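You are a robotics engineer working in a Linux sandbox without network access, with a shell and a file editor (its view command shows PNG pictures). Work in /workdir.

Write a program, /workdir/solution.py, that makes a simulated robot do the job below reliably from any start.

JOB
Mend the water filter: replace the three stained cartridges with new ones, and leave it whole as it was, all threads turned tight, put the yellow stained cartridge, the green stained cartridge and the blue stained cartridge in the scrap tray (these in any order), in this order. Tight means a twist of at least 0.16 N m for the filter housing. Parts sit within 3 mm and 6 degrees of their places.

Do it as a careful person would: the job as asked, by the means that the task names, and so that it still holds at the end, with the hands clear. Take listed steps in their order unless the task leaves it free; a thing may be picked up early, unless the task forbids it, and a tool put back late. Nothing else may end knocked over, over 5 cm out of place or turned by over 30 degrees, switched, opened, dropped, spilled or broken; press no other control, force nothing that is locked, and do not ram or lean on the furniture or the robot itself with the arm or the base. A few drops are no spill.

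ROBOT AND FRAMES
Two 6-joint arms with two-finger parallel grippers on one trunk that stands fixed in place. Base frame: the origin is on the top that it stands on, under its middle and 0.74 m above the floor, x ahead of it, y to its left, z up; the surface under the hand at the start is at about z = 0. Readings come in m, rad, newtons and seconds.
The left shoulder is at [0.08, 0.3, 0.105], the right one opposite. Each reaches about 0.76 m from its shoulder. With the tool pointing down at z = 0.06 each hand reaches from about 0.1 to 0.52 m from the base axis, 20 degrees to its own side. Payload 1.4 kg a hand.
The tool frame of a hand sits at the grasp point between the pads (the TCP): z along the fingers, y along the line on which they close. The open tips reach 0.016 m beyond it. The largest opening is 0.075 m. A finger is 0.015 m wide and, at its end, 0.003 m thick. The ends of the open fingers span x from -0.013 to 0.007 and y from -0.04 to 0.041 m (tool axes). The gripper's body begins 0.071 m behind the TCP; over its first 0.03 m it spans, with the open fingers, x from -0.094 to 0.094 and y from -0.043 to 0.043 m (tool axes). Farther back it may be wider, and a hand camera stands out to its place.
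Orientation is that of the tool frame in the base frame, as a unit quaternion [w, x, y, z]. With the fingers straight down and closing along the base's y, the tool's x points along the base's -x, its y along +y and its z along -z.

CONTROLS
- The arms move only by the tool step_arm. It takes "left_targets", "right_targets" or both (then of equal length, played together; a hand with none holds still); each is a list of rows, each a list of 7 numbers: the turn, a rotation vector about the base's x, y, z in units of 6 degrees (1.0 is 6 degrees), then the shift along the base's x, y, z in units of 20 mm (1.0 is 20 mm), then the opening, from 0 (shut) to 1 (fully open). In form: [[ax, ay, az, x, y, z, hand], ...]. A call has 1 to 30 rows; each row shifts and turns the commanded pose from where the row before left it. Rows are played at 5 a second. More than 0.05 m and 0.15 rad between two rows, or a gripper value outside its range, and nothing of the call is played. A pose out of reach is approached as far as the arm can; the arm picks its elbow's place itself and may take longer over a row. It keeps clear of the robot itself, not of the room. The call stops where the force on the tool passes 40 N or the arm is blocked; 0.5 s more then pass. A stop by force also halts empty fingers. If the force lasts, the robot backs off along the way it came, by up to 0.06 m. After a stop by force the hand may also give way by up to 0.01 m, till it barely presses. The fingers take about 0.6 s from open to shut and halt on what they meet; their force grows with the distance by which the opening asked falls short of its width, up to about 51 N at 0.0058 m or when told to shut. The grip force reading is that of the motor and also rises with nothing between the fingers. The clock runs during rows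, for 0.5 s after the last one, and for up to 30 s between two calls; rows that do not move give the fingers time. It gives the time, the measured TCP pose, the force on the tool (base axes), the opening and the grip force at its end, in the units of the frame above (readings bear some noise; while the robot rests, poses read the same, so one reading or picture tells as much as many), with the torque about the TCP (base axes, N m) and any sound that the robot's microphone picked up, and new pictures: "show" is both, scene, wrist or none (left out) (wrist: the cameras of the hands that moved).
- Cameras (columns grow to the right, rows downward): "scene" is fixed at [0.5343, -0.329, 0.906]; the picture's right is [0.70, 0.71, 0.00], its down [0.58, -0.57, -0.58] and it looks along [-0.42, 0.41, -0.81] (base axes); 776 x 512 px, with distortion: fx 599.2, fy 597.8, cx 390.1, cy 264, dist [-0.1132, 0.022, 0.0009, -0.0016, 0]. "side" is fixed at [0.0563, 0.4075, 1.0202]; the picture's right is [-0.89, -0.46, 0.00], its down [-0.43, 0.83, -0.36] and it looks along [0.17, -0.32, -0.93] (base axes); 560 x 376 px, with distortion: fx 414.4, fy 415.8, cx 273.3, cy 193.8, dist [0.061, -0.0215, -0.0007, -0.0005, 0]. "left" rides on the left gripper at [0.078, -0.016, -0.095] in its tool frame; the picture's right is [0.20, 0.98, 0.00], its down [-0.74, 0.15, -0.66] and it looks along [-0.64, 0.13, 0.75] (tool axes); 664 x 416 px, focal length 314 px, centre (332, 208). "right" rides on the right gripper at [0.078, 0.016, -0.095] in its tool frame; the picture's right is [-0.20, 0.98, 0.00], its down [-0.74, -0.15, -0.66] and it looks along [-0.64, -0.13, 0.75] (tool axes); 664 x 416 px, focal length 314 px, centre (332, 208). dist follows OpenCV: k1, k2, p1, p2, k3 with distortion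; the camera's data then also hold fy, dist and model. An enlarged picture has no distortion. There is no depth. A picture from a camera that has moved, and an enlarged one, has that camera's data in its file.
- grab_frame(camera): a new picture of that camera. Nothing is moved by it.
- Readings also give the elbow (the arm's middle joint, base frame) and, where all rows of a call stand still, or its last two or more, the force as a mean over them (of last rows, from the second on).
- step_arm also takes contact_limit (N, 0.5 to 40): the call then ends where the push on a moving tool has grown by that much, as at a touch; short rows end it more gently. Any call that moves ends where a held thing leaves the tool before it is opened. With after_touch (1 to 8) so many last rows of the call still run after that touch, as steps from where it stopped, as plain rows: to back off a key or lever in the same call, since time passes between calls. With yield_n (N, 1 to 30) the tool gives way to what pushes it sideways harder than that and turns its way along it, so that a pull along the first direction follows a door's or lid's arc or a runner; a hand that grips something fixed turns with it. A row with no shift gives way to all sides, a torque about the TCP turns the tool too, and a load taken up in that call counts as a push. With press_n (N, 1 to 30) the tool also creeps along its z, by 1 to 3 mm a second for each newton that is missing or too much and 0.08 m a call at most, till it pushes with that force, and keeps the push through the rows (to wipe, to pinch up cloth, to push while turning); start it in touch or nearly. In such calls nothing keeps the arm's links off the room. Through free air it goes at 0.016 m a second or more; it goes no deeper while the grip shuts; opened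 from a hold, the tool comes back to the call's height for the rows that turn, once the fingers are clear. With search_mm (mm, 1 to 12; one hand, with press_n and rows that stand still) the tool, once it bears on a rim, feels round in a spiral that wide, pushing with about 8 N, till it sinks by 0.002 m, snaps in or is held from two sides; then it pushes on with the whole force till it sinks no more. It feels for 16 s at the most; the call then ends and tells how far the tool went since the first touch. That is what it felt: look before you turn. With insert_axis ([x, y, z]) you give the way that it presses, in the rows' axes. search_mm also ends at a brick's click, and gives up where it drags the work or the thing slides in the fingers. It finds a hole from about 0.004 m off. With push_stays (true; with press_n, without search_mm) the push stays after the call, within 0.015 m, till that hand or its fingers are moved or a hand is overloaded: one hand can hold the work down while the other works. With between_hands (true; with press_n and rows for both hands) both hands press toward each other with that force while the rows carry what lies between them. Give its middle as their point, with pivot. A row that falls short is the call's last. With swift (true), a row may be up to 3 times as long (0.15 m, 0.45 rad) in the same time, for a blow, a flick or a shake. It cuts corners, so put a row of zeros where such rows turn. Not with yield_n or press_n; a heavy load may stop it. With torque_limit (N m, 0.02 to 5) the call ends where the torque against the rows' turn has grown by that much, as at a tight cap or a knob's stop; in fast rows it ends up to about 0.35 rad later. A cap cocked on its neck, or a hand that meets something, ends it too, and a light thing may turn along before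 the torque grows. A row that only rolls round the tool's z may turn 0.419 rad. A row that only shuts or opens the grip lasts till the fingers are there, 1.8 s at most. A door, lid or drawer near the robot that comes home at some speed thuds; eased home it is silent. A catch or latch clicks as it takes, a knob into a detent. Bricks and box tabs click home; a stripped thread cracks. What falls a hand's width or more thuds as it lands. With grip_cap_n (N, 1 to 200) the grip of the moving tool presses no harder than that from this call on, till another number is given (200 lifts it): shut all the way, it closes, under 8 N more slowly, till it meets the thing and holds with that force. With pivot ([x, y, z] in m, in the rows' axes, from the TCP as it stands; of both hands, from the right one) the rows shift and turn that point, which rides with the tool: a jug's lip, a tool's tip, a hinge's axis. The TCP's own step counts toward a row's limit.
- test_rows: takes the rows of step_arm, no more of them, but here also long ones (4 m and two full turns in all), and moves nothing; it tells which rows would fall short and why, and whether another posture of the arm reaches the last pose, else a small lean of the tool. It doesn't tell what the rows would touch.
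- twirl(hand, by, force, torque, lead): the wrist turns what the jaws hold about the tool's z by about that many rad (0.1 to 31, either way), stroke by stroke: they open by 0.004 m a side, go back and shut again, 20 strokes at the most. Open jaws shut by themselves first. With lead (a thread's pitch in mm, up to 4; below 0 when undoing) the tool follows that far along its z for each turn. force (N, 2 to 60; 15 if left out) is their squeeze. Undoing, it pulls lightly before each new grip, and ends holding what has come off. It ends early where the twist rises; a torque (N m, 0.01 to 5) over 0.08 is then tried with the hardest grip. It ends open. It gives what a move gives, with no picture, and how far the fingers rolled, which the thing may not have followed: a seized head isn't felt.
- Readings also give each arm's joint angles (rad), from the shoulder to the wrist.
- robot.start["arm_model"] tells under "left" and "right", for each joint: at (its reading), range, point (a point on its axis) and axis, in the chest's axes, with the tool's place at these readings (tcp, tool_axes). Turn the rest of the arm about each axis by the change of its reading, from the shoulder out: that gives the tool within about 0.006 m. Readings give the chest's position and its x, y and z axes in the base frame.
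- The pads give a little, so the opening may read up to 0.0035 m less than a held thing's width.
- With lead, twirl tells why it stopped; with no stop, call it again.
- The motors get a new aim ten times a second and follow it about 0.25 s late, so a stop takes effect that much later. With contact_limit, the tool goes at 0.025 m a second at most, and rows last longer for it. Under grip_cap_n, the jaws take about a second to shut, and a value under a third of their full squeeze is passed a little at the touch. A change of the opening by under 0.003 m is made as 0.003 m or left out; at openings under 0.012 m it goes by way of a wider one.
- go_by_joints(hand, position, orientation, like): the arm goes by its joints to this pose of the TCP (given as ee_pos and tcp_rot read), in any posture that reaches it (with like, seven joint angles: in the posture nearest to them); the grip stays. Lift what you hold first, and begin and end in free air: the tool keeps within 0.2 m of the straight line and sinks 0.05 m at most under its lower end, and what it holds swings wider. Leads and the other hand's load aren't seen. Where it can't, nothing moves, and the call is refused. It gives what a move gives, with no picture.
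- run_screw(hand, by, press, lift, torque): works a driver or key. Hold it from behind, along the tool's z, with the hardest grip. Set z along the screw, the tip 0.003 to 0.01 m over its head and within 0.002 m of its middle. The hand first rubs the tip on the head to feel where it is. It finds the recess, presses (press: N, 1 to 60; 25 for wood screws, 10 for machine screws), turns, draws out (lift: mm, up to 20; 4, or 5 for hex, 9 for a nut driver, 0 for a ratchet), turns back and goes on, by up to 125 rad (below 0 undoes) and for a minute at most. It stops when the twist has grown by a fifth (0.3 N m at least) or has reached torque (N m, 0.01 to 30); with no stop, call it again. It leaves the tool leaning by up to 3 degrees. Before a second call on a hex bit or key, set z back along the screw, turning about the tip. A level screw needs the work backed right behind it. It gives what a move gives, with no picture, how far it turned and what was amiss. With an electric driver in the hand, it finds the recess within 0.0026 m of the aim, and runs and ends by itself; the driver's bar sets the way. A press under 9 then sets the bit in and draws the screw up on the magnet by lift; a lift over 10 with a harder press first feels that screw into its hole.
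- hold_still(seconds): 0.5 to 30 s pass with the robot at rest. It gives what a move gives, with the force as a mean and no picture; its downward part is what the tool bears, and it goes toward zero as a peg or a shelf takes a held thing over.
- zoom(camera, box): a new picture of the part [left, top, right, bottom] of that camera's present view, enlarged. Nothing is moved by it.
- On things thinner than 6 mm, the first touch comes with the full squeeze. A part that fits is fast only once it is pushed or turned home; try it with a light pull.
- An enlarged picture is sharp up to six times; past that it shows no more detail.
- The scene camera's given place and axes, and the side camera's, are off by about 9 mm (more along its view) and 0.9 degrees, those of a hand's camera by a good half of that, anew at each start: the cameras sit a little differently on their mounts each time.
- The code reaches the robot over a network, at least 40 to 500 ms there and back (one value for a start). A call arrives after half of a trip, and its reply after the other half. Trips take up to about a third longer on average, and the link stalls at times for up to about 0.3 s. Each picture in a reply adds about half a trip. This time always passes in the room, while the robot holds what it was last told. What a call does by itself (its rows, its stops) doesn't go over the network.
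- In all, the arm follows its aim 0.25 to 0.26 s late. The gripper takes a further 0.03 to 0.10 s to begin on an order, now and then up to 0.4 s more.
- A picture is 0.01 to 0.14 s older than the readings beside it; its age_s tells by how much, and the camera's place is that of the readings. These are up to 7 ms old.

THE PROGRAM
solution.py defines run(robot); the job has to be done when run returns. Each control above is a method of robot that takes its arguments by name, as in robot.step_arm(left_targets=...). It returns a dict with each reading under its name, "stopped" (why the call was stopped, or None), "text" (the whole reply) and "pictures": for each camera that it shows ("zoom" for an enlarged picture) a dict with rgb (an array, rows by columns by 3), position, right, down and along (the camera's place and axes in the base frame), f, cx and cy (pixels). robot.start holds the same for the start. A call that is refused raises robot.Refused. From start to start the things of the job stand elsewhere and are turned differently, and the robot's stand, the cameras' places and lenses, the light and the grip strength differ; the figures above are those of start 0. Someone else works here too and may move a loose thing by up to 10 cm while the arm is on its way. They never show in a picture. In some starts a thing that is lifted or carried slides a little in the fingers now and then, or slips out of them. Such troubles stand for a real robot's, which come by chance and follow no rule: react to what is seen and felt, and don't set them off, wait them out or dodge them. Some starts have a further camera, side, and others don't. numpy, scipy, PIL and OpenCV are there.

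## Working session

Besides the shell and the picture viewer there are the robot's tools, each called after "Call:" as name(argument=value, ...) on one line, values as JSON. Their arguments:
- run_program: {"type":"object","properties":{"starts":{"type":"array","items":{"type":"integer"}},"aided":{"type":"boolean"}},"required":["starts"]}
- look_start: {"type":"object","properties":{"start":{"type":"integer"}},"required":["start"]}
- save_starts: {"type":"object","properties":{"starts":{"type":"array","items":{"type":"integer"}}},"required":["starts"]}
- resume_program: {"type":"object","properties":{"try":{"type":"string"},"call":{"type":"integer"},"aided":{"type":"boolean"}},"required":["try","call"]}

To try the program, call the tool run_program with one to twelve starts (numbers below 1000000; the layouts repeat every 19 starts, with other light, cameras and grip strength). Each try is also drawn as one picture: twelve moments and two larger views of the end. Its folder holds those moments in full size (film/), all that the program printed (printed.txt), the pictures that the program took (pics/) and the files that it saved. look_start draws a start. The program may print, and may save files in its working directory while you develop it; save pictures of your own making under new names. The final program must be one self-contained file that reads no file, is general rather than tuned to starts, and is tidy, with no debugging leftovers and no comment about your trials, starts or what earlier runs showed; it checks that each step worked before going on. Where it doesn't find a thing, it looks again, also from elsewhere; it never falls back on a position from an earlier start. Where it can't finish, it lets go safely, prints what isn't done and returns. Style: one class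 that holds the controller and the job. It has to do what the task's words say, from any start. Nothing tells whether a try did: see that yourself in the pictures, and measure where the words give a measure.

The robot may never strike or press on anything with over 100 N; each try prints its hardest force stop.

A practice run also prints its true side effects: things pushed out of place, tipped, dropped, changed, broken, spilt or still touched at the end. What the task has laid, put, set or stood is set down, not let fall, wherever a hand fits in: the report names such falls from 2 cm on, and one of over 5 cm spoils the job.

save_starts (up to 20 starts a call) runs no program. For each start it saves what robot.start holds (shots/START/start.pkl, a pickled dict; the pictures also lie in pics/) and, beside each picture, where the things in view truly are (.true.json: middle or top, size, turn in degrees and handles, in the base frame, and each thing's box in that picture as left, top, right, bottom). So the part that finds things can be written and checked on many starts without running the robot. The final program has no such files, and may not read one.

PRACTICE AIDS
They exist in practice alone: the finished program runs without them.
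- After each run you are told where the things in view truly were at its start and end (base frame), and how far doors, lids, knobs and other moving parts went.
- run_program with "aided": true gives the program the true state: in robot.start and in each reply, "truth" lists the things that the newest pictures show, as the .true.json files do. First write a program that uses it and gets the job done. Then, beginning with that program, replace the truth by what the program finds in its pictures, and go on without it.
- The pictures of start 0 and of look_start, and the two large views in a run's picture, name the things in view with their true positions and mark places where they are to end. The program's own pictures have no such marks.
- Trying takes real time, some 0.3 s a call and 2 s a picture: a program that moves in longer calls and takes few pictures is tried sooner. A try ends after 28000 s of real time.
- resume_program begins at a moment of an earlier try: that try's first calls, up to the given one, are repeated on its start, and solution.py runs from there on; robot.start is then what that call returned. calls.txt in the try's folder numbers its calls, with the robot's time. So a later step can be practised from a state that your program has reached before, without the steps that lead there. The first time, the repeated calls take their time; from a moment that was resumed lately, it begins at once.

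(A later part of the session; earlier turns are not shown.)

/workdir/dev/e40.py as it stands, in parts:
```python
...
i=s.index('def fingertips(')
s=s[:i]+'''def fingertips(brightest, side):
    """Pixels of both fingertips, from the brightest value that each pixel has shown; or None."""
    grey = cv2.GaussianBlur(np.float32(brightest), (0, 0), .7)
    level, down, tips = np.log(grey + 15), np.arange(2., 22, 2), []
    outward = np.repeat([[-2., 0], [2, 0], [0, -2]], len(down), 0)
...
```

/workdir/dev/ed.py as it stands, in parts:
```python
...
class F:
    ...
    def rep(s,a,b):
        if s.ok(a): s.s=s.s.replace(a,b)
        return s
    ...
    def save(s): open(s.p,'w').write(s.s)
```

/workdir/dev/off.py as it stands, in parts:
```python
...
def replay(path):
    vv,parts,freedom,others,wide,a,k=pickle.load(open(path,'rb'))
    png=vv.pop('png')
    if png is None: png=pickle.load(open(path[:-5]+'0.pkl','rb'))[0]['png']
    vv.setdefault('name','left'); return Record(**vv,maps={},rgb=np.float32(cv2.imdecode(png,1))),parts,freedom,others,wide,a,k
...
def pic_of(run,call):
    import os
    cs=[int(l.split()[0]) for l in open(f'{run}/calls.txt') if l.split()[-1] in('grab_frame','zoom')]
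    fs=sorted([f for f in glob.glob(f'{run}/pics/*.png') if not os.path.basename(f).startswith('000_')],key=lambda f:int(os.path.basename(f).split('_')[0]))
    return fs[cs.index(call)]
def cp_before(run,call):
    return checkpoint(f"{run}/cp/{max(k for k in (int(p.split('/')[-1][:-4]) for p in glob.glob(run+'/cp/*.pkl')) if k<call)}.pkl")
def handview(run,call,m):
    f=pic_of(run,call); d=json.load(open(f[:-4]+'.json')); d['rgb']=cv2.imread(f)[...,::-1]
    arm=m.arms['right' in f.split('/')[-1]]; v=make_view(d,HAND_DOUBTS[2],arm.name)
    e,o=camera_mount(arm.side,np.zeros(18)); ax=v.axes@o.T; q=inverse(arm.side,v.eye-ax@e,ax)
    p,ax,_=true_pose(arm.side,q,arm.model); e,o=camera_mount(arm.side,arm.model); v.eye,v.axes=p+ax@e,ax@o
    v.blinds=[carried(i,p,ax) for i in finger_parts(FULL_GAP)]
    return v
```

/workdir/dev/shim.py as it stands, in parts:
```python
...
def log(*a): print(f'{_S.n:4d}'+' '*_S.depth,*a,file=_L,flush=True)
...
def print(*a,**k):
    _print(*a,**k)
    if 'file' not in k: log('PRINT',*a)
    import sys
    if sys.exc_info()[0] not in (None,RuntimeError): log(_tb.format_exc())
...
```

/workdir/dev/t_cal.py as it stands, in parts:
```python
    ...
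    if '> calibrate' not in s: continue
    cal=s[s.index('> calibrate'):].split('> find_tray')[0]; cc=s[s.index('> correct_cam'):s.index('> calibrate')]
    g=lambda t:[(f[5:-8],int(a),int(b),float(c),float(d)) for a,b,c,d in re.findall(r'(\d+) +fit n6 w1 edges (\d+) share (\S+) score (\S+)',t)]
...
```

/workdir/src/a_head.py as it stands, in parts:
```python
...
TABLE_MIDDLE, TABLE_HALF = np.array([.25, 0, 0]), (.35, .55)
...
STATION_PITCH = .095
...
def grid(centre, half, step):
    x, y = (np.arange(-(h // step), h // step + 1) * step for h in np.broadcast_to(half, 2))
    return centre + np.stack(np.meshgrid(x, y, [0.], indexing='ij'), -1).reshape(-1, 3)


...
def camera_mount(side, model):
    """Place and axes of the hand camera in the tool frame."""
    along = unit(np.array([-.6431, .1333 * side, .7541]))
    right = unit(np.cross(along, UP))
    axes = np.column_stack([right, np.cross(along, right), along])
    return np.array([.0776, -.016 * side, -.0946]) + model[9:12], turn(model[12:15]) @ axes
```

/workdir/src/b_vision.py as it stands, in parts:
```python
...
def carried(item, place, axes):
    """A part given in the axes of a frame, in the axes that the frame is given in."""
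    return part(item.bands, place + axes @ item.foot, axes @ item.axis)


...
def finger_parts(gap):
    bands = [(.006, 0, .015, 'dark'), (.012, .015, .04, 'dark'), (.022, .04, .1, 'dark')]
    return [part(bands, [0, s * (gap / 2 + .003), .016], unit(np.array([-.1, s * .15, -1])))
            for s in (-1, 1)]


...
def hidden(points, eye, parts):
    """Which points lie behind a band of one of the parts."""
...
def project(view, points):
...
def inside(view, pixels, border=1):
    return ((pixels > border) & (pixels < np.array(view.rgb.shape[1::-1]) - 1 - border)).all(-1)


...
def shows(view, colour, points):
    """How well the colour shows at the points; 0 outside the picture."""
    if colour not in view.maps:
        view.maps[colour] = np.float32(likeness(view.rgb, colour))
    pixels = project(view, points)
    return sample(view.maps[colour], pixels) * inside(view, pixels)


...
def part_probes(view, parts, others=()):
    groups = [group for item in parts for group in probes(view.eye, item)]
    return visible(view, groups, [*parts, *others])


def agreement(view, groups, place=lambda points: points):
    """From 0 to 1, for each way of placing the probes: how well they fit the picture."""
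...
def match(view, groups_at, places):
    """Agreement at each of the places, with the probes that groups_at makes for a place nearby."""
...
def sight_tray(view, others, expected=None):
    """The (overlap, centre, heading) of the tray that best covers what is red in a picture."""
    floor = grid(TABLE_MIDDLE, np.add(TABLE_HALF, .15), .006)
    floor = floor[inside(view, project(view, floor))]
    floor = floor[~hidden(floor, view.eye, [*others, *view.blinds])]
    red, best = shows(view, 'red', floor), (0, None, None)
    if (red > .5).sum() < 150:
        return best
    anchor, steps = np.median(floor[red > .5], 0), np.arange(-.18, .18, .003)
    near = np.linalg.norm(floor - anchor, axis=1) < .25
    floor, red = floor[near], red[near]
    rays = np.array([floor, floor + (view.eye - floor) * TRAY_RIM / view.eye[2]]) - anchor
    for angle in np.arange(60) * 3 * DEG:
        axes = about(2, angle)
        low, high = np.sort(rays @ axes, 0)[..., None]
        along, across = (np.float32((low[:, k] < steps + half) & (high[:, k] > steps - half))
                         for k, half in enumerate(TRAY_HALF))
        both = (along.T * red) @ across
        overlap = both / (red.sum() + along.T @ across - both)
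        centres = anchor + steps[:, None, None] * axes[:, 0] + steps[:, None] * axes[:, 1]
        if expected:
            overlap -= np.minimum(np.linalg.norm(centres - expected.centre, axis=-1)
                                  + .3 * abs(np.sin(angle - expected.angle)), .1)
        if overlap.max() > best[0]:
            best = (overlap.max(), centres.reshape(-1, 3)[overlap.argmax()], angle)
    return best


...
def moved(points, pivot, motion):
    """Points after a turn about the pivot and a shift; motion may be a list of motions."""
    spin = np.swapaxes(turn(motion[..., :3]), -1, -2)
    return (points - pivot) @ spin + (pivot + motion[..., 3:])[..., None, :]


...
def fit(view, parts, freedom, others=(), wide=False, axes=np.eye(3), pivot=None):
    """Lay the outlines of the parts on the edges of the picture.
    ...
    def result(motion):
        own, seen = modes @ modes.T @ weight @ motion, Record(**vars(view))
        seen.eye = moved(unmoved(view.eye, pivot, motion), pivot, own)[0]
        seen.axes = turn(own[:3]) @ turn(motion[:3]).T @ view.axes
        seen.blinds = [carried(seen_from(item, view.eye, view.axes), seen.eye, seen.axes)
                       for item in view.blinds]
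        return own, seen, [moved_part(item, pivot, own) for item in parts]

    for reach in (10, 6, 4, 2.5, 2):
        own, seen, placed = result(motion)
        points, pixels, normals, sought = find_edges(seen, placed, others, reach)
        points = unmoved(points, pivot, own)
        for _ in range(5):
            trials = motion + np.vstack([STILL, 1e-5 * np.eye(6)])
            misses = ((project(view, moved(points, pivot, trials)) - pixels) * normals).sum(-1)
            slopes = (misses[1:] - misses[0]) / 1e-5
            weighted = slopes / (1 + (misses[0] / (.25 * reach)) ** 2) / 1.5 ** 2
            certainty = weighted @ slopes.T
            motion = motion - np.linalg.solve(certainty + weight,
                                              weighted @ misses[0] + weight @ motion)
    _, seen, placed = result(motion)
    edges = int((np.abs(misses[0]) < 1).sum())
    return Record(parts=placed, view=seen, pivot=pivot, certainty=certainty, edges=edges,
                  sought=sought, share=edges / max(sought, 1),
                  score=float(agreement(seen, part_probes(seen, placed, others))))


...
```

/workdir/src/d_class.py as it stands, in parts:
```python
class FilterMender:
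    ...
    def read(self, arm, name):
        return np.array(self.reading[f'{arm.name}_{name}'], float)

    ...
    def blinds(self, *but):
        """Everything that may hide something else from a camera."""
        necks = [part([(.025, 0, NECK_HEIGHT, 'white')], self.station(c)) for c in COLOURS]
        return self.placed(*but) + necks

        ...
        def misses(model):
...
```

```bash
cd /workdir; cat dev/t_ff.py; cat dev/off.py; cat dev/shim.py; cat dev/ed.py; ls runs/043_start102 runs/043_start102/pics | head -30; grep -n "tray" runs/043_start102/log.txt | tail -40
```

```text
exec(open('/workdir/dev/off.py').read())
import re
for run in sorted(sum([glob.glob(f'runs/{r}_*') for r in sys.argv[1:]],[])):
    L=open(run+'/log.txt').read().split('> correct_cameras')[0]
    if 'find_filter' not in L: continue
    out=[]
    for c in re.findall(r'^ *(\d+) +fit n6',L,re.M):
        v,parts,fr,oth,w,a,k=replay(f'{run}/fits/{int(c):04d}_0.pkl'); r=fit(v,parts,fr,oth,w)
        per=[]
        for i in range(6):
            p,px,n,s=find_edges(r.view,[r.parts[i]],[x for j,x in enumerate(r.parts) if j!=i],2)
            per.append(f'{(np.abs(((project(r.view,p)-px)*n).sum(-1))<1).sum()}/{s}')
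        out.append(f'{c} {v.name} e{r.edges} sh{r.share:.2f} sc{r.score:.2f} '+' '.join(per))
    print(run[5:],' || '.join(out),flush=True)
"""offline harness: exec(open('/workdir/dev/off.py').read())"""
import sys,pickle,json,glob,time
exec(''.join(open(f).read() for f in sorted(glob.glob('/workdir/src/*.py'))))
np.set_printoptions(precision=2,suppress=True,linewidth=220)
def truth(n):
    T={}
    for f in glob.glob(f'/workdir/shots/{n}/pics/*.true.json'):
        d=json.load(open(f)); d=d if isinstance(d,list) else d['things']
        for t in d:
            if 'centre' in t: T[(t['name'],tuple(t['centre']))]=t
    return list(T.values())
def start(n): return pickle.load(open(f'/workdir/shots/{n}/start.pkl','rb'))
def mender(n):
    m=FilterMender(Record(start=start(n))); T=truth(n)
    H=np.array(sorted([t['centre'] for t in T if t['name']=='filter housing'],key=lambda c:c[1]))
    m.set_filter(H[1],np.arctan2(*(H[2]-H[0])[1::-1]))
    for t in (*m.housings.values(),*m.stained.values()): t.foot,t.site,t.seated=m.station(t.colour),'station',True
    for t,c in zip(m.new.values(),[t['centre'] for t in T if t['name']=='filter cartridge']): t.foot,t.site=np.array([c[0],c[1],0.]),'table'
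    tr=[t for t in T if t['name']=='scrap tray'][0]
    m.tray=Record(centre=np.array([*tr['centre'][:2],0.]),angle=(tr['yaw']+90)*DEG)
    return m
def checkpoint(path,n=0):
    m=FilterMender(Record(start=start(n))); vars(m).update(pickle.load(open(path,'rb')))
    for t in m.housings.values(): t.bands=HOUSING_BANDS
    for t in m.things: vars(t).setdefault('fallen',False); vars(t).setdefault('tight',False); vars(t).setdefault('detours',0); vars(t).setdefault('opening',min(2*t.radius+FINGER_ROOM,FULL_GAP))
    for name,c in m.cameras.items():
        if 'first' not in vars(c): c.first=np.float32(cv2.imread(sorted(glob.glob(path.split('/cp/')[0]+f'/pics/0*_{name}.png'))[1])[...,::-1])
    return m
def replay(path):
    vv,parts,freedom,others,wide,a,k=pickle.load(open(path,'rb'))
    png=vv.pop('png')
    if png is None: png=pickle.load(open(path[:-5]+'0.pkl','rb'))[0]['png']
    vv.setdefault('name','left'); return Record(**vv,maps={},rgb=np.float32(cv2.imdecode(png,1))),parts,freedom,others,wide,a,k
def overlay(view,parts,others=()):
    im=cv2.cvtColor(np.uint8(view.rgb),cv2.COLOR_RGB2BGR)
    for it in parts:
        for e in outlines(view.eye,it):
            hid=hidden(e[0],view.eye,[*parts,*others,*view.blinds])
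            for p,h in zip(project(view,e[0]),hid):
                if abs(p).max()<3000: cv2.circle(im,(int(p[0]*8),int(p[1]*8)),8,(90,90,90) if h else (255,0,255),-1,cv2.LINE_AA,3)
    return im
def edge_overlay(r,others=()):
    v=r.view; im=cv2.resize(cv2.cvtColor(np.uint8(v.rgb),cv2.COLOR_RGB2BGR),None,fx=2,fy=2,interpolation=cv2.INTER_CUBIC)
    pts,px,nm,s=find_edges(v,r.parts,others,2); good={tuple(p) for p,a,n in zip(pts,px,nm) if abs((project(v,p)-a)@n)<1}; weak={tuple(p) for p in pts}
    for it in r.parts:
        for e in outlines(v.eye,it):
            hid=hidden(e[0],v.eye,[*r.parts,*others,*v.blinds])
            for P,p,h in zip(e[0],project(v,e[0]),hid):
                if abs(p).max()<3000 and not h: cv2.circle(im,(int((p[0]*2+.5)*8),int((p[1]*2+.5)*8)),12,(0,255,0) if tuple(P) in good else (255,255,0) if tuple(P) in weak else (0,0,255),-1,cv2.LINE_AA,3)
    return im
def refit(path):
    v,parts,fr,oth,w,a,k=replay(path); return fit(v,parts,fr,oth,w,*a,**k),oth
def crop(r,oth,W=300,H=400):
    im=edge_overlay(r,oth); c=(2*project(r.view,np.mean([middle(p) for p in r.parts],0))).astype(int)
    x=int(np.clip(c[0]-W//2,0,im.shape[1]-W)); y=int(np.clip(c[1]-H//2,0,im.shape[0]-H)); return im[y:y+H,x:x+W].copy()
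def sheet(paths,out='/tmp/m.png',cols=5,W=300,H=400):
    ims=[]
    for p in paths:
        r,oth=refit(p); im=crop(r,oth,W,H); cv2.putText(im,f"{p.split('/')[-3][:3]} {p.split('/')[-1][:-4]} e{r.edges} {r.share:.2f} s{r.score:.2f}",(2,14),0,.5,(255,0,255),2); ims.append(im)
    ims+=[0*ims[0]]*(-len(ims)%cols); cv2.imwrite(out,np.vstack([np.hstack(ims[i:i+cols]) for i in range(0,len(ims),cols)]))
def picview(m,path):
    d=json.load(open(path[:-4]+'.json')); d['rgb']=cv2.imread(path)[...,::-1]; name=path.split('_')[-1][:-4]; c=m.cameras[name]
    v=make_view(d,c.doubt,name); v.eye,v.axes=c.turn@v.eye+c.shift,c.turn@v.axes; return v
def pic_of(run,call):
    import os
    cs=[int(l.split()[0]) for l in open(f'{run}/calls.txt') if l.split()[-1] in('grab_frame','zoom')]
    fs=sorted([f for f in glob.glob(f'{run}/pics/*.png') if not os.path.basename(f).startswith('000_')],key=lambda f:int(os.path.basename(f).split('_')[0]))
    return fs[cs.index(call)]
def cp_before(run,call):
    return checkpoint(f"{run}/cp/{max(k for k in (int(p.split('/')[-1][:-4]) for p in glob.glob(run+'/cp/*.pkl')) if k<call)}.pkl")
def handview(run,call,m):
    f=pic_of(run,call); d=json.load(open(f[:-4]+'.json')); d['rgb']=cv2.imread(f)[...,::-1]
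    arm=m.arms['right' in f.split('/')[-1]]; v=make_view(d,HAND_DOUBTS[2],arm.name)
    e,o=camera_mount(arm.side,np.zeros(18)); ax=v.axes@o.T; q=inverse(arm.side,v.eye-ax@e,ax)
    p,ax,_=true_pose(arm.side,q,arm.model); e,o=camera_mount(arm.side,arm.model); v.eye,v.axes=p+ax@e,ax@o
    v.blinds=[carried(i,p,ax) for i in finger_parts(FULL_GAP)]
    return v


# ======== dev shim
import pickle as _pk, time as _tm, os as _os, json as _js, traceback as _tb
np.set_printoptions(precision=1,suppress=True,linewidth=220)
_L=open('log.txt','w'); _S=Record(n=0,depth=0,truth={},m=None,t0=_tm.time(),pic='')
def log(*a): print(f'{_S.n:4d}'+' '*_S.depth,*a,file=_L,flush=True)
def _short(x):
    if isinstance(x,Record):
        return getattr(x,'name',None) or (f'part{x.foot*1e3}' if hasattr(x,'foot') else 'rec')
    if isinstance(x,(float,np.floating)): return f'{x:.2f}'
    if isinstance(x,(np.ndarray,list,dict)): return '.'
    if isinstance(x,tuple): return '('+','.join(map(_short,x))+')'
    return str(x)
def _tr(thing):
    nm='filter housing' if thing.bands is HOUSING_BANDS else 'stained cartridge' if 'stained' in thing.name else 'filter cartridge'
    T=_S.truth.get(nm)
    if not T or thing.foot is None: return ''
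    c=middle(thing); t=min(T,key=lambda t:np.linalg.norm(np.array(t['centre'])-c))
    return f" TRUE {np.array(t['centre'])*1e3} tilt {t['tilt']} yaw {t['yaw']} d={(c-t['centre'])*1e3}"
def _wrap(name,post=None,pre=True):
    f=getattr(FilterMender,name)
    def g(s,*a,**k):
        if pre: log('>',name,*map(_short,a))
        _S.depth+=1
        try: r=f(s,*a,**k)
        finally: _S.depth-=1
        if post: post(s,r,*a,**k)
        return r
    setattr(FilterMender,name,g)
def _call(s,control,**k):
    _S.n+=1; r=_call0(s,control,**k)
    if r.get('truth'):
        new={}
        for t in r['truth']: new.setdefault(t['name'],[]).append(t)
        _S.truth.update(new)
    extra=[l for l in r['text'].split('\n') if l and not l.startswith(('t:','left_','right_','chest','head pan','left joints allow','right joints allow','truth'))]
    if (extra and control not in('zoom','grab_frame')) or r['stopped']: log('!!',control,r['stopped'],str(extra)[:200])
    return r
_call0=FilterMender.call; FilterMender.call=_call
_fit0=fit
def fit(view,parts,freedom,others=(),wide=False,*a,**k):
    r=_fit0(view,parts,freedom,others,wide,*a,**k)
    log(f'fit n{len(parts)} w{int(wide)} edges {r.edges} share {r.share:.2f} score {r.score:.2f} d={(r.parts[0].foot-parts[0].foot)*1e3} cam {(r.view.eye-view.eye)*1e3} {turn_vector(r.view.axes@view.axes.T)/DEG}')
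    if _CFG.get('draw',1):
        im=cv2.cvtColor(np.uint8(view.rgb),cv2.COLOR_RGB2BGR); v=r.view
        for it in r.parts:
            for e in outlines(v.eye,it):
                hid=hidden(e[0],v.eye,[*r.parts,*others,*v.blinds])
                for p,h in zip(project(v,e[0]),hid):
                    if abs(p).max()<3000: cv2.circle(im,(int(p[0]*8),int(p[1]*8)),8,(90,90,90) if h else (255,0,255),-1,cv2.LINE_AA,3)
        _os.makedirs('fits',exist_ok=True); _S.k=getattr(_S,'k',0)+1 if getattr(_S,'kn',0)==_S.n else 0; _S.kn=_S.n
        cv2.imwrite(f'fits/{_S.n:04d}_{_S.k}.jpg',im)
        vv={kk:vv for kk,vv in vars(view).items() if kk not in('maps','rgb')}; vv['png']=cv2.imencode('.png',np.uint8(view.rgb))[1] if not _S.k else None
        _pk.dump((vv,parts,freedom,others,wide,a,k),open(f'fits/{_S.n:04d}_{_S.k}.pkl','wb'))
    return r
def _st(s,arm): return f"F={s.read(arm,'contact_force')} M={s.read(arm,'moment')*100} gap={s.read(arm,'finger_gap')*1e3:.1f} gf={s.read(arm,'finger_force'):.0f}"
def _p_line(s,r,arm,place,axes,*a,**k):
    p,R=s.pose(arm); pt=arm.grasp.foot if arm.load else np.zeros(3)
    log(f"line {arm.name[0]} {place*1e3} e={(p-place+(R-axes)@pt)*1e3} er={turn_vector(R@axes.T)/DEG} {_st(s,arm)}")
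def _p_travel(s,r,arm,goal):
    p,R=s.pose(arm); g,G,_=true_pose(arm.side,goal,arm.model)
    log(f"travel {arm.name[0]} {g*1e3} az {np.arctan2(G[1,2],G[0,2])/DEG:.0f} tilt {np.arccos(-G[2,2])/DEG:.0f} e={(p-g)*1e3} clr {s.clearance(arm,goal[None])[0]*1e3:.0f}")
    if np.linalg.norm(p-g)>.02:
        with np.printoptions(precision=2): log('FAR',_st(s,arm),'q',s.motors(arm),'cmd',arm.command,'route',_S.route.tolist(),s.reading['text'][-300:])
_travel0=FilterMender.travel
def _travel(s,arm,goal):
    try: _travel0(s,arm,goal)
    except RuntimeError: _p_travel(s,None,arm,goal); raise
FilterMender.travel=_travel
_wrap('route',lambda s,r,*a:setattr(_S,'route',r.round(2)),0)
def _p_thing(s,r,view,thing,*a):
    if r: log(f"= {thing.name} {thing.site} seated {thing.seated} foot {thing.foot*1e3} tilt {np.arccos(min(thing.axis[2],1))/DEG:.1f} hd {np.arctan2(thing.axis[1],thing.axis[0])/DEG:.0f}"+(f" off {(thing.foot-s.station(thing.colour))*1e3}" if thing.site=='station' else '')+_tr(thing))
def _p_load(s,r,arm,view):
    g=arm.grasp; c=carried(g,*s.pose(arm)); t=Record(**{**vars(arm.load),'foot':c.foot,'axis':c.axis})
    log(f"= load {r} grip {(g.foot+g.axis*arm.load.grip_height)*1e3} tilt {np.arctan2(-g.axis[0],-g.axis[2])/DEG:.1f} {g.axis[1]/DEG:.1f}"+_tr(t))
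def _p_model(s,r,arm):
    z=arm.model; log('model',z[:6]/DEG,z[6:12]*1e3,z[12:15]/DEG,z[15:]*1e3,None if arm.tips is None else arm.tips.ravel()*314)
for _n in 'find_filter calibrate find_tray find_things unscrew tighten park transfer pick insert set_down seek free_hands wiggle release stand_up drag put_aside'.split(): _wrap(_n)
_wrap('line',_p_line,0); _wrap('approach',_p_line,0); _wrap('travel',_p_travel,0); _wrap('measure',_p_thing,0); _wrap('settle',lambda s,r,t,f:(log('findings',[(round(q,2),None if i is None else (middle(i)*1e3).round().tolist()) for q,i in f]),_p_thing(s,r,None,t)),0)
_wrap('measure_load',_p_load,0); _wrap('solve_model',_p_model,0)
_wrap('measure_filter',lambda s,r,v,**k:log('= filter',r is not None,s.centre*1e3,f'{s.row/DEG:.1f}'),0)
_wrap('check',lambda s,r,arm,t:log('= check',r*1e3,_tr(t)),0)
_wrap('measure_tray',lambda s,r,v:log('= tray',r,s.tray.centre*1e3,f'{s.tray.angle/DEG:.0f}',[t['centre'] for t in _S.truth.get('scrap tray',[])]),0)
_wrap('line_up',lambda s,r,arm,*a:log('= lined up',(carried(arm.grasp,*s.pose(arm)).foot-r.foot)*1e3),0)
_wrap('plan',lambda s,r,*a,**k:log('= plan',_short(r)),0)
_wrap('stroke',lambda s,r,arm,*a:log('= stroke',r,_st(s,arm)),0); _wrap('meets_stop',lambda s,r,arm,*a:log('= stop',r,_st(s,arm)),0)
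_wrap('correct_cameras',lambda s,r:log('= cameras',{n:(turn_vector(c.turn)/DEG).round(1).tolist() for n,c in s.cameras.items()}))
_wrap('grip',lambda s,r,arm,*a:log('= grip',_st(s,arm)),0)
def _next(s):
    step=_next0(s); _os.makedirs('cp',exist_ok=True)
    _pk.dump({k:v for k,v in vars(s).items() if k not in('robot','reading')},open(f'cp/{_S.n}.pkl','wb'))
    _S.steps=getattr(_S,'steps',0)+1
    log(f"---- t={s.reading['t']:.0f} real={_tm.time()-_S.t0:.0f} cpu={_tm.process_time():.0f}")
    return None if _S.steps>_CFG.get('steps',999) else step
_next0=FilterMender.next_step; FilterMender.next_step=_next
_print=print
def print(*a,**k):
    _print(*a,**k)
    if 'file' not in k: log('PRINT',*a)
    import sys
    if sys.exc_info()[0] not in (None,RuntimeError): log(_tb.format_exc())
_run0=run
def run(robot):
    try:
        if _CFG.get('noside')==1 or _CFG.get('noside')==2 and int(robot.start['pictures']['scene']['rgb'].sum())%2: robot.start['pictures'].pop('side',None); log('NO SIDE')
        if not _CFG.get('resume'): return _run0(robot)
        def _t(p): return [float(l.split()[1]) for l in open(p.split('/cp/')[0]+'/calls.txt') if l.split()[0]==p.split('/')[-1][:-4]][0]
        _CFG['resume']=min(_CFG['resume'].split(','),key=lambda p:abs(_t(p)-robot.start['t'])); log(_CFG['resume'])
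        m=FilterMender(robot); vars(m).update(_pk.load(open(_CFG['resume'],'rb'))); _S.n=int(_CFG['resume'].split('/')[-1][:-4])
        for t in m.housings.values(): t.bands=HOUSING_BANDS
        [vars(a).setdefault('first_grasp',a.grasp) for a in m.arms]
        for t in m.things: vars(t).setdefault('fallen',False); vars(t).setdefault('tight',False); vars(t).setdefault('detours',0); vars(t).setdefault('opening',min(2*t.radius+FINGER_ROOM,FULL_GAP))
        import glob
        for name,c in m.cameras.items():
            if 'first' not in vars(c): c.first=np.float32(cv2.imread(sorted(glob.glob(_CFG['resume'].split('/cp/')[0]+f'/pics/0*_{name}.png'))[1])[...,::-1])
        if _CFG.get('hook'): return exec(open(_CFG['hook']).read(),{**globals(),'m':m,'robot':robot})
        m.work()
    except Exception:
        log(_tb.format_exc()); _print('CRASH',_tb.format_exc()[-200:])
"""edit helper: from ed import *  (misses are reported, not fatal)"""
class F:
    def __init__(s,p): s.p='/workdir/'+p; s.s=open(s.p).read()
    def ok(s,a):
        if s.s.count(a)!=1: print('MISS',s.p,s.s.count(a),repr(a[:90]))
        return s.s.count(a)==1
    def rep(s,a,b):
        if s.ok(a): s.s=s.s.replace(a,b)
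        return s
    def between(s,a,b,new):
        if s.ok(a): i=s.s.index(a); j=s.s.index(b,i); s.s=s.s[:i]+new+s.s[j:]
        return s
    def save(s): open(s.p,'w').write(s.s)
runs/043_start102:
calls.txt
cp
film
film.png
fits
log.txt
pics
printed.txt
solution.py

runs/043_start102/pics:
000_left.json
000_left.png
000_right.json
000_right.png
000_scene.json
000_scene.png
000_side.json
000_side.png
012_scene.json
012_scene.png
013_zoom.json
013_zoom.png
014_scene.json
014_scene.png
015_zoom.json
015_zoom.png
019_left.json
019_left.png
59:  49  = tray True [337. 465.   0.] 0 [[0.345, 0.465, 0.02]]
190: 148 > park the blue stained cartridge tray
438: 315 > park the green stained cartridge tray
714: 512 > park the yellow stained cartridge tray
897: 644 > transfer the blue stained cartridge tray
916: 653  = tray True [340. 465.   0.] 0 [[0.345, 0.465, 0.02]]
918: 653  > set_down left part[286. 501.   4.] tray
923: 655   = tray True [337. 465.   0.] 0 [[0.345, 0.465, 0.02]]
927: 658   > release left rec part[286. 501.   4.] tray
936: 662      = the blue stained cartridge tray seated False foot [290.3 505.1   4.5] tilt 0.0 hd -48 TRUE [297. 504.  52.] tilt 0 yaw 13.0 d=[-6.6  1.1  0. ]
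937: 662     = the blue stained cartridge tray seated False foot [290.3 505.1   4.5] tilt 0.0 hd -48 TRUE [297. 504.  52.] tilt 0 yaw 13.0 d=[-6.6  1.1  0. ]
939: 662 > transfer the green stained cartridge tray
958: 671  = tray True [340. 465.   0.] 0 [[0.345, 0.465, 0.02]]
960: 671  > set_down left part[394. 501.   4.] tray
965: 673   = tray False [340. 465.   0.] 0 [[0.345, 0.465, 0.02]]
966: 673 PRINT Setback: the place in the scrap tray is not where it was.
969: 674 > transfer the green stained cartridge tray
976: 676  = tray True [340. 465.   0.] 0 [[0.345, 0.465, 0.02]]
978: 676  > set_down left part[394. 501.   4.] tray
983: 678   = tray False [340. 465.   0.] 0 [[0.345, 0.465, 0.02]]
984: 678 PRINT Setback: the place in the scrap tray is not where it was.
987: 679 > transfer the green stained cartridge tray
994: 681  = tray True [340. 465.   0.] 0 [[0.345, 0.465, 0.02]]
996: 681  > set_down left part[394. 501.   4.] tray
1001: 683   = tray False [340. 465.   0.] 0 [[0.345, 0.465, 0.02]]
1002: 683 PRINT Setback: the place in the scrap tray is not where it was.
1005: 684 > transfer the green stained cartridge tray
1012: 686  = tray True [337. 465.   0.] 0 [[0.345, 0.465, 0.02]]
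1014: 686  > set_down left part[373. 501.   4.] tray
1019: 688   = tray True [334.8 464.1   0. ] 177 [[0.345, 0.465, 0.02]]
1023: 691   > release left rec part[373. 501.   4.] tray
1034: 695      = the green stained cartridge tray seated False foot [374.4 500.5   4.4] tilt 0.0 hd -45 TRUE [382. 503.  52.] tilt 0 yaw 0.0 d=[-7.6 -2.6 -0.1]
1035: 695     = the green stained cartridge tray seated False foot [374.4 500.5   4.4] tilt 0.0 hd -45 TRUE [382. 503.  52.] tilt 0 yaw 0.0 d=[-7.6 -2.6 -0.1]
1037: 695 > transfer the yellow stained cartridge tray
1056: 704  = tray True [340. 465.   0.] 0 [[0.345, 0.465, 0.02]]
1058: 704  > set_down left part[286. 429.   4.] tray
1063: 706   = tray True [334. 465.   0.] 0 [[0.345, 0.465, 0.02]]
1067: 709   > release left rec part[286. 429.   4.] tray
1078: 713      = the yellow stained cartridge tray seated False foot [284.9 428.6   5.4] tilt 0.0 hd -49 TRUE [295. 430.  52.] tilt 0 yaw -2.0 d=[-10.1  -1.4   0.9]
1079: 713     = the yellow stained cartridge tray seated False foot [284.9 428.6   5.4] tilt 0.0 hd -49 TRUE [295. 430.  52.] tilt 0 yaw -2.0 d=[-10.1  -1.4   0.9]
```

```bash
cd /workdir; cat > /tmp/p.py <<'E'
exec(open('/workdir/dev/off.py').read())
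r='runs/043_start102'
fs=[pic_of(r,c) for c in (671,673,678,688)]
ims=[cv2.imread(f) for f in fs]
cv2.imwrite('/tmp/m.png',np.vstack([np.hstack(ims[:2]),np.hstack(ims[2:])]))
E
python /tmp/p.py
```

```text
(no output)
```

View /tmp/m.png

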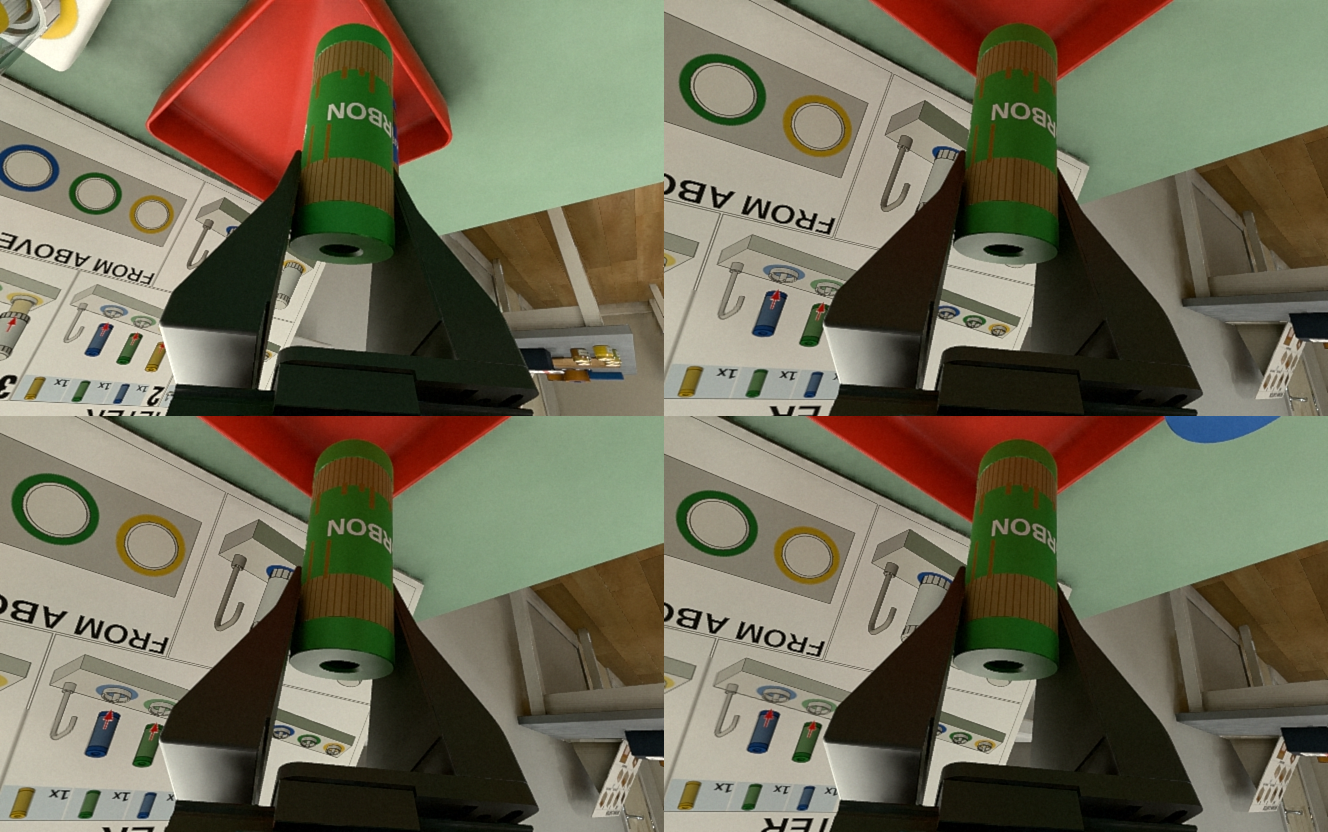

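```bash
cd /workdir; cat > /tmp/p.py <<'E'
exec(open('/workdir/dev/off.py').read())
r='runs/043_start102'
for c in (671,673,678,683,688):
    m=cp_before(r,c); v=handview(r,c,m)
    v0=v.blinds[0]
    arm=m.arms[0]
    e,o=camera_mount(arm.side,arm.model); ax=v.axes@o.T; p=v.eye-ax@e
    g=[t for t in m.things if t.site=='hand']
    if arm.grasp is not None: v.blinds=[carried(i,p,ax) for i in finger_parts(.035)]+[carried(arm.grasp,p,ax)]
    floor = grid(TABLE_MIDDLE, np.add(TABLE_HALF, .15), .006)
    floor = floor[inside(v, project(v, floor))]
    floor = floor[~hidden(floor, v.eye, [*m.blinds(), *v.blinds])]
    print(c,(shows(v,'red',floor)>.5).sum(), sight_tray(v,m.blinds(),m.tray))
E
python /tmp/p.py; sed -i 's/if (red > .5).sum() < 150:/if (red > .5).sum() < (30 if expected else 150):/' src/b_vision.py; python /tmp/p.py
```

```text
671 739 (np.float32(0.8958202), array([0.33, 0.47, 0.  ]), np.float64(0.0))
673 134 (0, None, None)
678 144 (0, None, None)
683 141 (0, None, None)
688 214 (np.float32(0.96914804), array([0.34, 0.47, 0.  ]), np.float64(0.0))
671 739 (np.float32(0.8958202), array([0.33, 0.47, 0.  ]), np.float64(0.0))
673 134 (np.float32(0.8904944), array([0.34, 0.47, 0.  ]), np.float64(0.0))
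678 144 (np.float32(0.94941777), array([0.34, 0.47, 0.  ]), np.float64(0.0))
683 141 (np.float32(0.93779707), array([0.34, 0.47, 0.  ]), np.float64(0.0))
688 214 (np.float32(0.96914804), array([0.34, 0.47, 0.  ]), np.float64(0.0))
```

```bash
cd /workdir; cat > dev/e48.py <<'E'
from ed import *
F('src/b_vision.py').rep('''    _, seen, placed = result(motion)
    edges = int((np.abs(misses[0]) < 1).sum())
    return Record(parts=placed, view=seen, pivot=pivot, certainty=certainty, edges=edges,
                  sought=sought, share=edges / max(sought, 1),
                  score=float(agreement(seen, part_probes(seen, placed, others))))
''','''    own, seen, placed = result(motion)
    points = moved(points[np.abs(misses[0]) < 1], pivot, own)
    return Record(parts=placed, view=seen, pivot=pivot, certainty=certainty, points=points,
                  edges=len(points), sought=sought, share=len(points) / max(sought, 1),
                  score=float(agreement(seen, part_probes(seen, placed, others))))


def proves_filter(seen):
    """Whether a fit of the whole filter is good, and rests on two stations at least."""
    offsets = seen.points[:, None] - [item.foot for item in seen.parts[:3]]
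    edges = (np.linalg.norm(offsets[..., :2], axis=-1) < STATION_PITCH / 2).sum(0)
    return seen.share > .58 and seen.score > .72 and np.median(edges) > 45
''').save()
E
cd dev; python e48.py; cd ..; sed -n 19,33p src/b_vision.py; cat > dev/t_pf.py <<'E'
exec(open('/workdir/dev/off.py').read())
import re
for run in sorted(sum([glob.glob(f'runs/{r}_*') for r in sys.argv[1:]],[])):
    L=open(run+'/log.txt').read().split('> find_tray')[0]
    if 'find_filter' not in L: continue
    out=[]; tag=''
    for l in L.split('\n'):
        m=re.match(r'^ *(\d+) +> (\w+)',l)
        if m: out.append('['+m[2][:4]+']')
        m=re.match(r'^ *(\d+) +fit n6',l)
        if not m: continue
        c=m[1]
        v,parts,fr,oth,w,a,k=replay(f'{run}/fits/{int(c):04d}_0.pkl'); r=fit(v,parts,fr,oth,w)
        o=r.points[:,None]-[i.foot for i in r.parts[:3]]; e=(np.linalg.norm(o[...,:2],axis=-1)<.0475).sum(0)
        ok=proves_filter(r)
        out.append(f'{int(np.median(e))}/{r.share:.2f}/{r.score:.2f}'.replace('0.','.')+('' if ok else f'<NO {c} {v.name} {e}>'))
    print(run[5:],' '.join(out),flush=True)
E
(python dev/t_pf.py 043 > /tmp/a.txt &  python dev/t_pf.py 039 > /tmp/b.txt; wait); cat /tmp/a.txt /tmp/b.txt
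```

```text
def ring(colour, foot):
    return part([(.0373, 0, 0, colour)], foot)


def whole_filter(centre, row):
    feet = [centre + k * STATION_PITCH * heading(row) for k in (-1, 0, 1)]
    return [*map(ring, COLOURS, feet), *(part(HOUSING_BANDS, foot) for foot in feet)]


def filter_place(parts):
    """The middle station and the heading of the row, from parts that begin with the rings."""
    first, centre, last = (item.foot for item in parts[:3])
    return centre, np.arctan2(*(last - first)[1::-1])


043_start102 [find] 140/.84/.98 [corr] 137/.82/.98 [cali] 117/.91/.96 121/.91/.97 134/.90/.95 93/.82/.95 136/.91/.96 127/.91/.99 [cali] 19/.33/.86<NO 31 right [16 21 19]> 120/.90/.93 61/.88/.90 124/.91/.96 119/.89/.95 125/.93/.95 137/.92/.97
043_start103 [find] 134/.84/1.00 122/.87/1.00 [corr] 130/.83/1.00 122/.85/1.00 [cali] 120/.88/.99 105/.92/.97 75/.82/.93 135/.90/.97 125/.88/.97 117/.90/.96 [cali] 130/.91/.99 124/.88/.97 127/.92/.97 124/.89/.99 134/.91/.99 124/.88/.96
043_start86 [find] 122/.81/1.00 114/.83/.96 [corr] 126/.83/.99 115/.84/.96 [cali] 115/.89/.95 135/.89/.95 49/.84/.91 126/.87/.95 104/.90/.94 85/.90/.93 [cali] 124/.92/.99 134/.90/.97 66/.82/.95 118/.88/1.00 115/.91/.96 113/.90/.96
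043_start88 [find] 20/.12/.63<NO 10 scene [ 9 31 20]> 18/.14/.61<NO 16 scene [ 7 18 30]> 5/.05/.27<NO 22 scene [3 9 5]> 29/.21/.67<NO 26 left [35 27 29]> 21/.20/.72<NO 28 left [12 21 33]> 135/.83/.97 [corr] 15/.34/.73<NO 33 scene [ 0 15 28]> 14/.29/.85<NO 38 scene [ 0 14 30]> 0/.75/.75<NO 44 scene [ 0  0 84]> [cali] 120/.89/1.00 116/.90/.96 128/.90/.95 133/.87/.96 117/.87/.99 117/.82/.83 [cali] 138/.92/.96 128/.87/.97 44/.75/.73<NO 69 right [44 59 37]> 136/.88/.95 121/.88/.96 123/.87/.93
043_start89 [find] 99/.79/.99 [corr] 98/.79/.99 [cali] 111/.88/.98 74/.88/.96 113/.87/.95 101/.87/.95 121/.91/.96 88/.92/.97 [cali] 128/.88/.97 80/.82/.91 130/.90/.95 114/.90/.97 124/.87/.97 109/.87/.94
043_start90 [find] 113/.83/.91 [corr] 112/.83/.91 [cali] 133/.87/.91 116/.86/.91 93/.89/.93 89/.84/.94 124/.85/.84 137/.90/.95 [cali] 65/.84/.94 72/.85/.91 84/.82/.94 64/.81/.91 101/.89/.95 80/.84/.91
043_start92 [find] 137/.81/.99 [corr] 134/.81/.98 [cali] 124/.90/.97 94/.91/.93 117/.88/.99 113/.92/.95 133/.91/.94 95/.85/.95 [cali] 113/.89/.99 128/.87/.97 114/.90/.98 119/.89/1.00 138/.92/.98 119/.90/.97
043_start93 [find] 96/.78/.92 17/.14/.58<NO 12 side [14 17 27]> [corr] 96/.78/.91 39/.81/.83<NO 16 side [  0  39 126]> [cali] 132/.91/.96 129/.91/.96 127/.89/.98 120/.92/.99 117/.91/.97 122/.89/.96 [cali] 12/.27/.88<NO 34 right [12  9 19]> 133/.90/.97 48/.81/.87 135/.91/.97 126/.89/.96 126/.88/.95 134/.89/.96
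043_start94 [find] 18/.17/.54<NO 10 scene [18 20 10]> 10/.54/.59<NO 16 scene [  2  10 140]> [corr] 9/.58/.58<NO 22 scene [  1   9 139]> [cali] 130/.91/.98 125/.89/.97 109/.89/1.00 106/.85/.97 133/.91/.96 118/.87/.99 [cali] 135/.91/.96 82/.85/.95 128/.93/.98 128/.90/.98 126/.91/.98 135/.93/.96
043_start95 [find] 1/.53/.96<NO 11 scene [ 0  1 29]> 131/.84/1.00 [corr] 91/.81/.98 134/.86/1.00 [cali] 113/.90/.99 120/.87/.95 98/.85/.96 116/.90/.98 108/.90/.97 112/.89/.97 [cali] 111/.89/.96 118/.87/.96 100/.86/1.00 113/.88/.98 125/.89/.97 60/.86/.94
043_start98 [find] 21/.37/.78<NO 10 scene [ 21  14 143]> [corr] 32/.39/.78<NO 12 scene [ 32  14 143]> [cali] 24/.57/.72<NO 15 left [ 24  22 118]> 14/.16/.58<NO 17 left [14 23 10]> 32/.38/.74<NO 19 left [ 32  25 106]> 20/.54/.65<NO 21 left [ 20  19 135]> 22/.41/.71<NO 23 left [22  3 63]> 16/.40/.68<NO 25 left [ 16  14 112]> 20/.22/.63<NO 27 left [20 16 43]> 18/.15/.62<NO 29 left [18 19 12]> 19/.47/.63<NO 31 left [18 19 84]> 26/.49/.70<NO 33 left [ 21  26 114]> 42/.58/.80<NO 35 left [ 42  26 115]> 31/.48/.71<NO 37 left [ 31  13 113]> [cali] 22/.15/.53<NO 41 right [17 22 23]> 13/.14/.40<NO 43 right [17 10 13]> 18/.20/.55<NO 45 right [40 18  7]> 16/.31/.59<NO 47 right [12 16 87]> 9/.22/.95<NO 49 right [14  9  5]> 19/.14/.59<NO 51 right [19 30  4]> 26/.30/.62<NO 53 right [16 26 72]> 30/.21/.65<NO 55 right [30 30 20]> 12/.17/.79<NO 57 right [14 12  2]> 30/.21/.56<NO 59 right [30 20 35]> 6/.15/.75<NO 61 right [15  4  6]> 47/.42/.68<NO 63 right [47 24 83]> [free] [cali] 10/.10/.56<NO 66 right [10 13  4]> 31/.30/.68<NO 68 right [31  8 69]> 16/.11/.57<NO 70 right [16 21 10]> 51/.35/.74<NO 72 right [51 21 58]> 28/.19/.65<NO 74 right [34 10 28]> [free] [cali] 4/.07/.87<NO 78 right [8 2 4]> 15/.18/.67<NO 80 right [16 15  2]> 38/.24/.63<NO 82 right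 [ 5 38 47]> 50/.38/.70<NO 84 right [54 20 50]> 24/.22/.47<NO 86 right [16 24 30]> 13/.17/.70<NO 88 right [ 7 16 13]> 42/.32/.60<NO 90 right [42  7 55]> 4/.08/.83<NO 92 right [8 0 4]> 9/.19/.72<NO 94 right [17  7  9]> 6/.12/.59<NO 96 right [13  3  6]> 35/.39/.68<NO 98 right [26 35 83]> 26/.33/.71<NO 100 right [26 25 86]> [free] [cali] 8/.14/.93<NO 103 right [14  3  8]> 11/.27/.47<NO 105 right [11  7 86]> 15/.11/.55<NO 107 right [14 15 16]> [free] [cali] 11/.17/.81<NO 111 right [18  4 11]> 17/.25/.84<NO 113 right [20 17  5]> 15/.15/.61<NO 115 right [15 15  5]> 48/.41/.72<NO 117 right [48 19 58]> 25/.34/.71<NO 119 right [20 25 84]> 8/.22/.72<NO 121 right [18  5  8]> 60/.41/.70<NO 123 right [60 15 76]> 31/.20/.58<NO 125 right [31 34 12]> 22/.15/.52<NO 127 right [22 23  8]> 15/.21/.55<NO 129 right [54 15 10]> 43/.49/.67<NO 131 right [43 19 99]> 41/.54/.78<NO 133 right [ 41   8 135]> [free] [cali] 37/.27/.59<NO 136 right [37 18 58]> 33/.37/.68<NO 138 right [33  9 99]> 39/.57/.70<NO 140 right [ 39  27 133]> 44/.28/.62<NO 142 right [44 14 63]> 29/.39/.68<NO 144 right [ 29  23 113]> 15/.24/.76<NO 146 right [20  7 15]> 51/.33/.64<NO 148 right [51  7 76]> 41/.43/.76<NO 150 right [ 41  17 113]> 39/.33/.67<NO 152 right [39 13 84]> 38/.29/.71<NO 154 right [16 38 56]> 35/.53/.74<NO 156 right [35 10 66]> 46/.38/.72<NO 158 right [ 46  18 101]> [free] [cali] 17/.13/.61<NO 161 right [15 21 17]> 25/.46/.73<NO 163 right [ 25   7 100]> 39/.43/.52<NO 165 right [ 39   7 125]> 44/.38/.73<NO 167 right [ 44  15 100]> 29/.28/.52<NO 169 right [ 6 29 68]> 22/.25/.66<NO 171 right [22 13 68]> 17/.45/.62<NO 173 right [  7  17 138]>
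043_start99 [find] 91/.72/.99 [corr] 91/.72/.99 [cali] 110/.88/.94 74/.88/.91 130/.91/.95 83/.84/.90 121/.90/.98 129/.92/.97 [cali] 131/.88/.98 126/.91/.96 65/.85/.95 137/.92/.95 120/.88/1.00 120/.88/.97
039_start76 [find] 20/.32/.57<NO 11 scene [20 15 95]> 112/.78/.99 [corr] 68/.77/.65<NO 15 scene [  0  68 141]> 112/.78/.99 [cali] 118/.90/.99 119/.86/.95 116/.84/.96 117/.89/.98 104/.90/.97 106/.85/.96 [cali] 111/.89/.96 112/.86/.98 102/.87/1.00 115/.88/.98 126/.89/.97 79/.85/.96
039_start77 [find] 107/.84/.98 105/.75/.95 [corr] 105/.85/.98 102/.72/.96 [cali] 119/.92/.99 124/.89/.97 126/.90/.97 110/.86/.95 128/.91/.97 123/.88/.99 [cali] 128/.90/.96 117/.88/.97 129/.92/.97 136/.92/.97 119/.89/.99 130/.90/.98
039_start78 [find] 136/.85/1.00 [corr] 136/.85/1.00 [cali] 126/.91/.96 124/.89/.95 129/.91/.97 107/.86/.95 134/.90/.96 113/.92/.97 [cali] 131/.89/.97 103/.85/.93 133/.88/.99 111/.90/.96 103/.87/.97 83/.86/.93
039_start79 [find] 126/.77/.97 127/.85/.88 [corr] 127/.77/.97 121/.81/.90 [cali] 127/.88/.97 104/.90/.94 98/.89/.95 114/.83/.93 134/.89/.97 81/.82/.91 [cali] 5/.18/1.00<NO 35 right [6 5 5]> 121/.87/.98 43/.79/.84<NO 39 right [43 63 37]> 113/.90/.97 76/.80/.92 109/.84/.95 126/.87/.97
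039_start80 [find] 11/.08/.40<NO 11 scene [13  9 11]> 1/.20/.36<NO 12 side [23  1  0]> 11/.09/.34<NO 19 scene [11 14 10]> 5/.28/.30<NO 20 side [43  5  0]> 21/.56/.62<NO 27 scene [  6  21 138]> 119/.88/.96 [corr] 22/.86/.98<NO 35 scene [ 22  11 106]> 113/.87/.96 [cali] 110/.86/.95 121/.88/.87 138/.92/.90 93/.81/.86 131/.91/.91 115/.89/.93 [cali] 18/.35/.93<NO 56 right [15 25 18]> 120/.89/.99 76/.88/.94 109/.88/.99 119/.87/.98 127/.85/.94 118/.88/1.00
039_start81 [find] 115/.77/.98 132/.86/1.00 [corr] 115/.76/.98 134/.86/1.00 [cali] 118/.90/.99 124/.87/.96 95/.81/.95 113/.89/.97 132/.89/.99 133/.90/.97 [cali] 138/.93/.98 136/.91/.97 53/.75/.75 132/.92/.96 128/.90/.98 122/.89/.96
039_start82 [find] 25/.27/.75<NO 10 scene [19 25 87]> 17/.10/.51<NO 16 scene [17  9 21]> 25/.14/.64<NO 22 scene [25 18 26]> 32/.24/.65<NO 26 left [ 0 34 32]> 7/.26/.42<NO 28 left [0 8 7]> 131/.82/.97 [corr] 67/.87/.96 [cali] 118/.91/.96 125/.88/.97 121/.90/.98 133/.87/.96 131/.90/.97 119/.90/.96 [cali] 117/.91/.98 134/.90/.97 136/.94/.97 124/.91/.99 138/.92/.97 82/.85/.97
039_start83 [find] 125/.75/.89 [corr] 125/.75/.87 [cali] 112/.93/.95 122/.88/.97 114/.90/.95 117/.84/.95 138/.92/.97 126/.88/.96 [cali] 18/.34/.73<NO 31 right [18 16 27]> 113/.88/.92 13/.25/.51<NO 35 right [ 9 13 24]> 103/.91/.97 117/.88/.94 132/.89/.94 120/.85/.96 98/.89/.95
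039_start84 [find] 89/.73/.99 126/.83/1.00 [corr] 90/.73/.99 126/.84/1.00 [cali] 126/.87/.99 104/.90/.96 75/.79/.92 124/.89/.97 122/.86/.96 99/.87/.96 [cali] 128/.90/.99 118/.88/.98 121/.92/.98 122/.90/.99 135/.91/.99 124/.89/.97
039_start85 [find] 85/.72/.83 [corr] 87/.73/.83 [cali] 117/.87/.97 124/.86/.97 123/.87/.96 110/.84/.95 130/.90/.96 105/.84/.97 [cali] 134/.91/.97 106/.89/.96 52/.89/.91 129/.89/.97 123/.86/.97 115/.89/.96
039_start87 [find] 130/.83/.99 [corr] 126/.83/1.00 [cali] 131/.90/.98 67/.86/.96 123/.91/.96 126/.91/.96 122/.88/.97 113/.86/.95 [cali] 131/.90/.98 75/.89/.97 106/.89/.96 122/.90/.99 134/.91/.97 114/.86/.97
039_start91 [find] 131/.79/.95 [corr] 129/.78/.95 [cali] 134/.91/.99 74/.88/.77 122/.90/.97 114/.88/.94 131/.86/.95 113/.84/.97 [cali] 134/.85/.82 95/.76/.77 122/.82/.80 113/.81/.80 112/.82/.83 103/.83/.81
```

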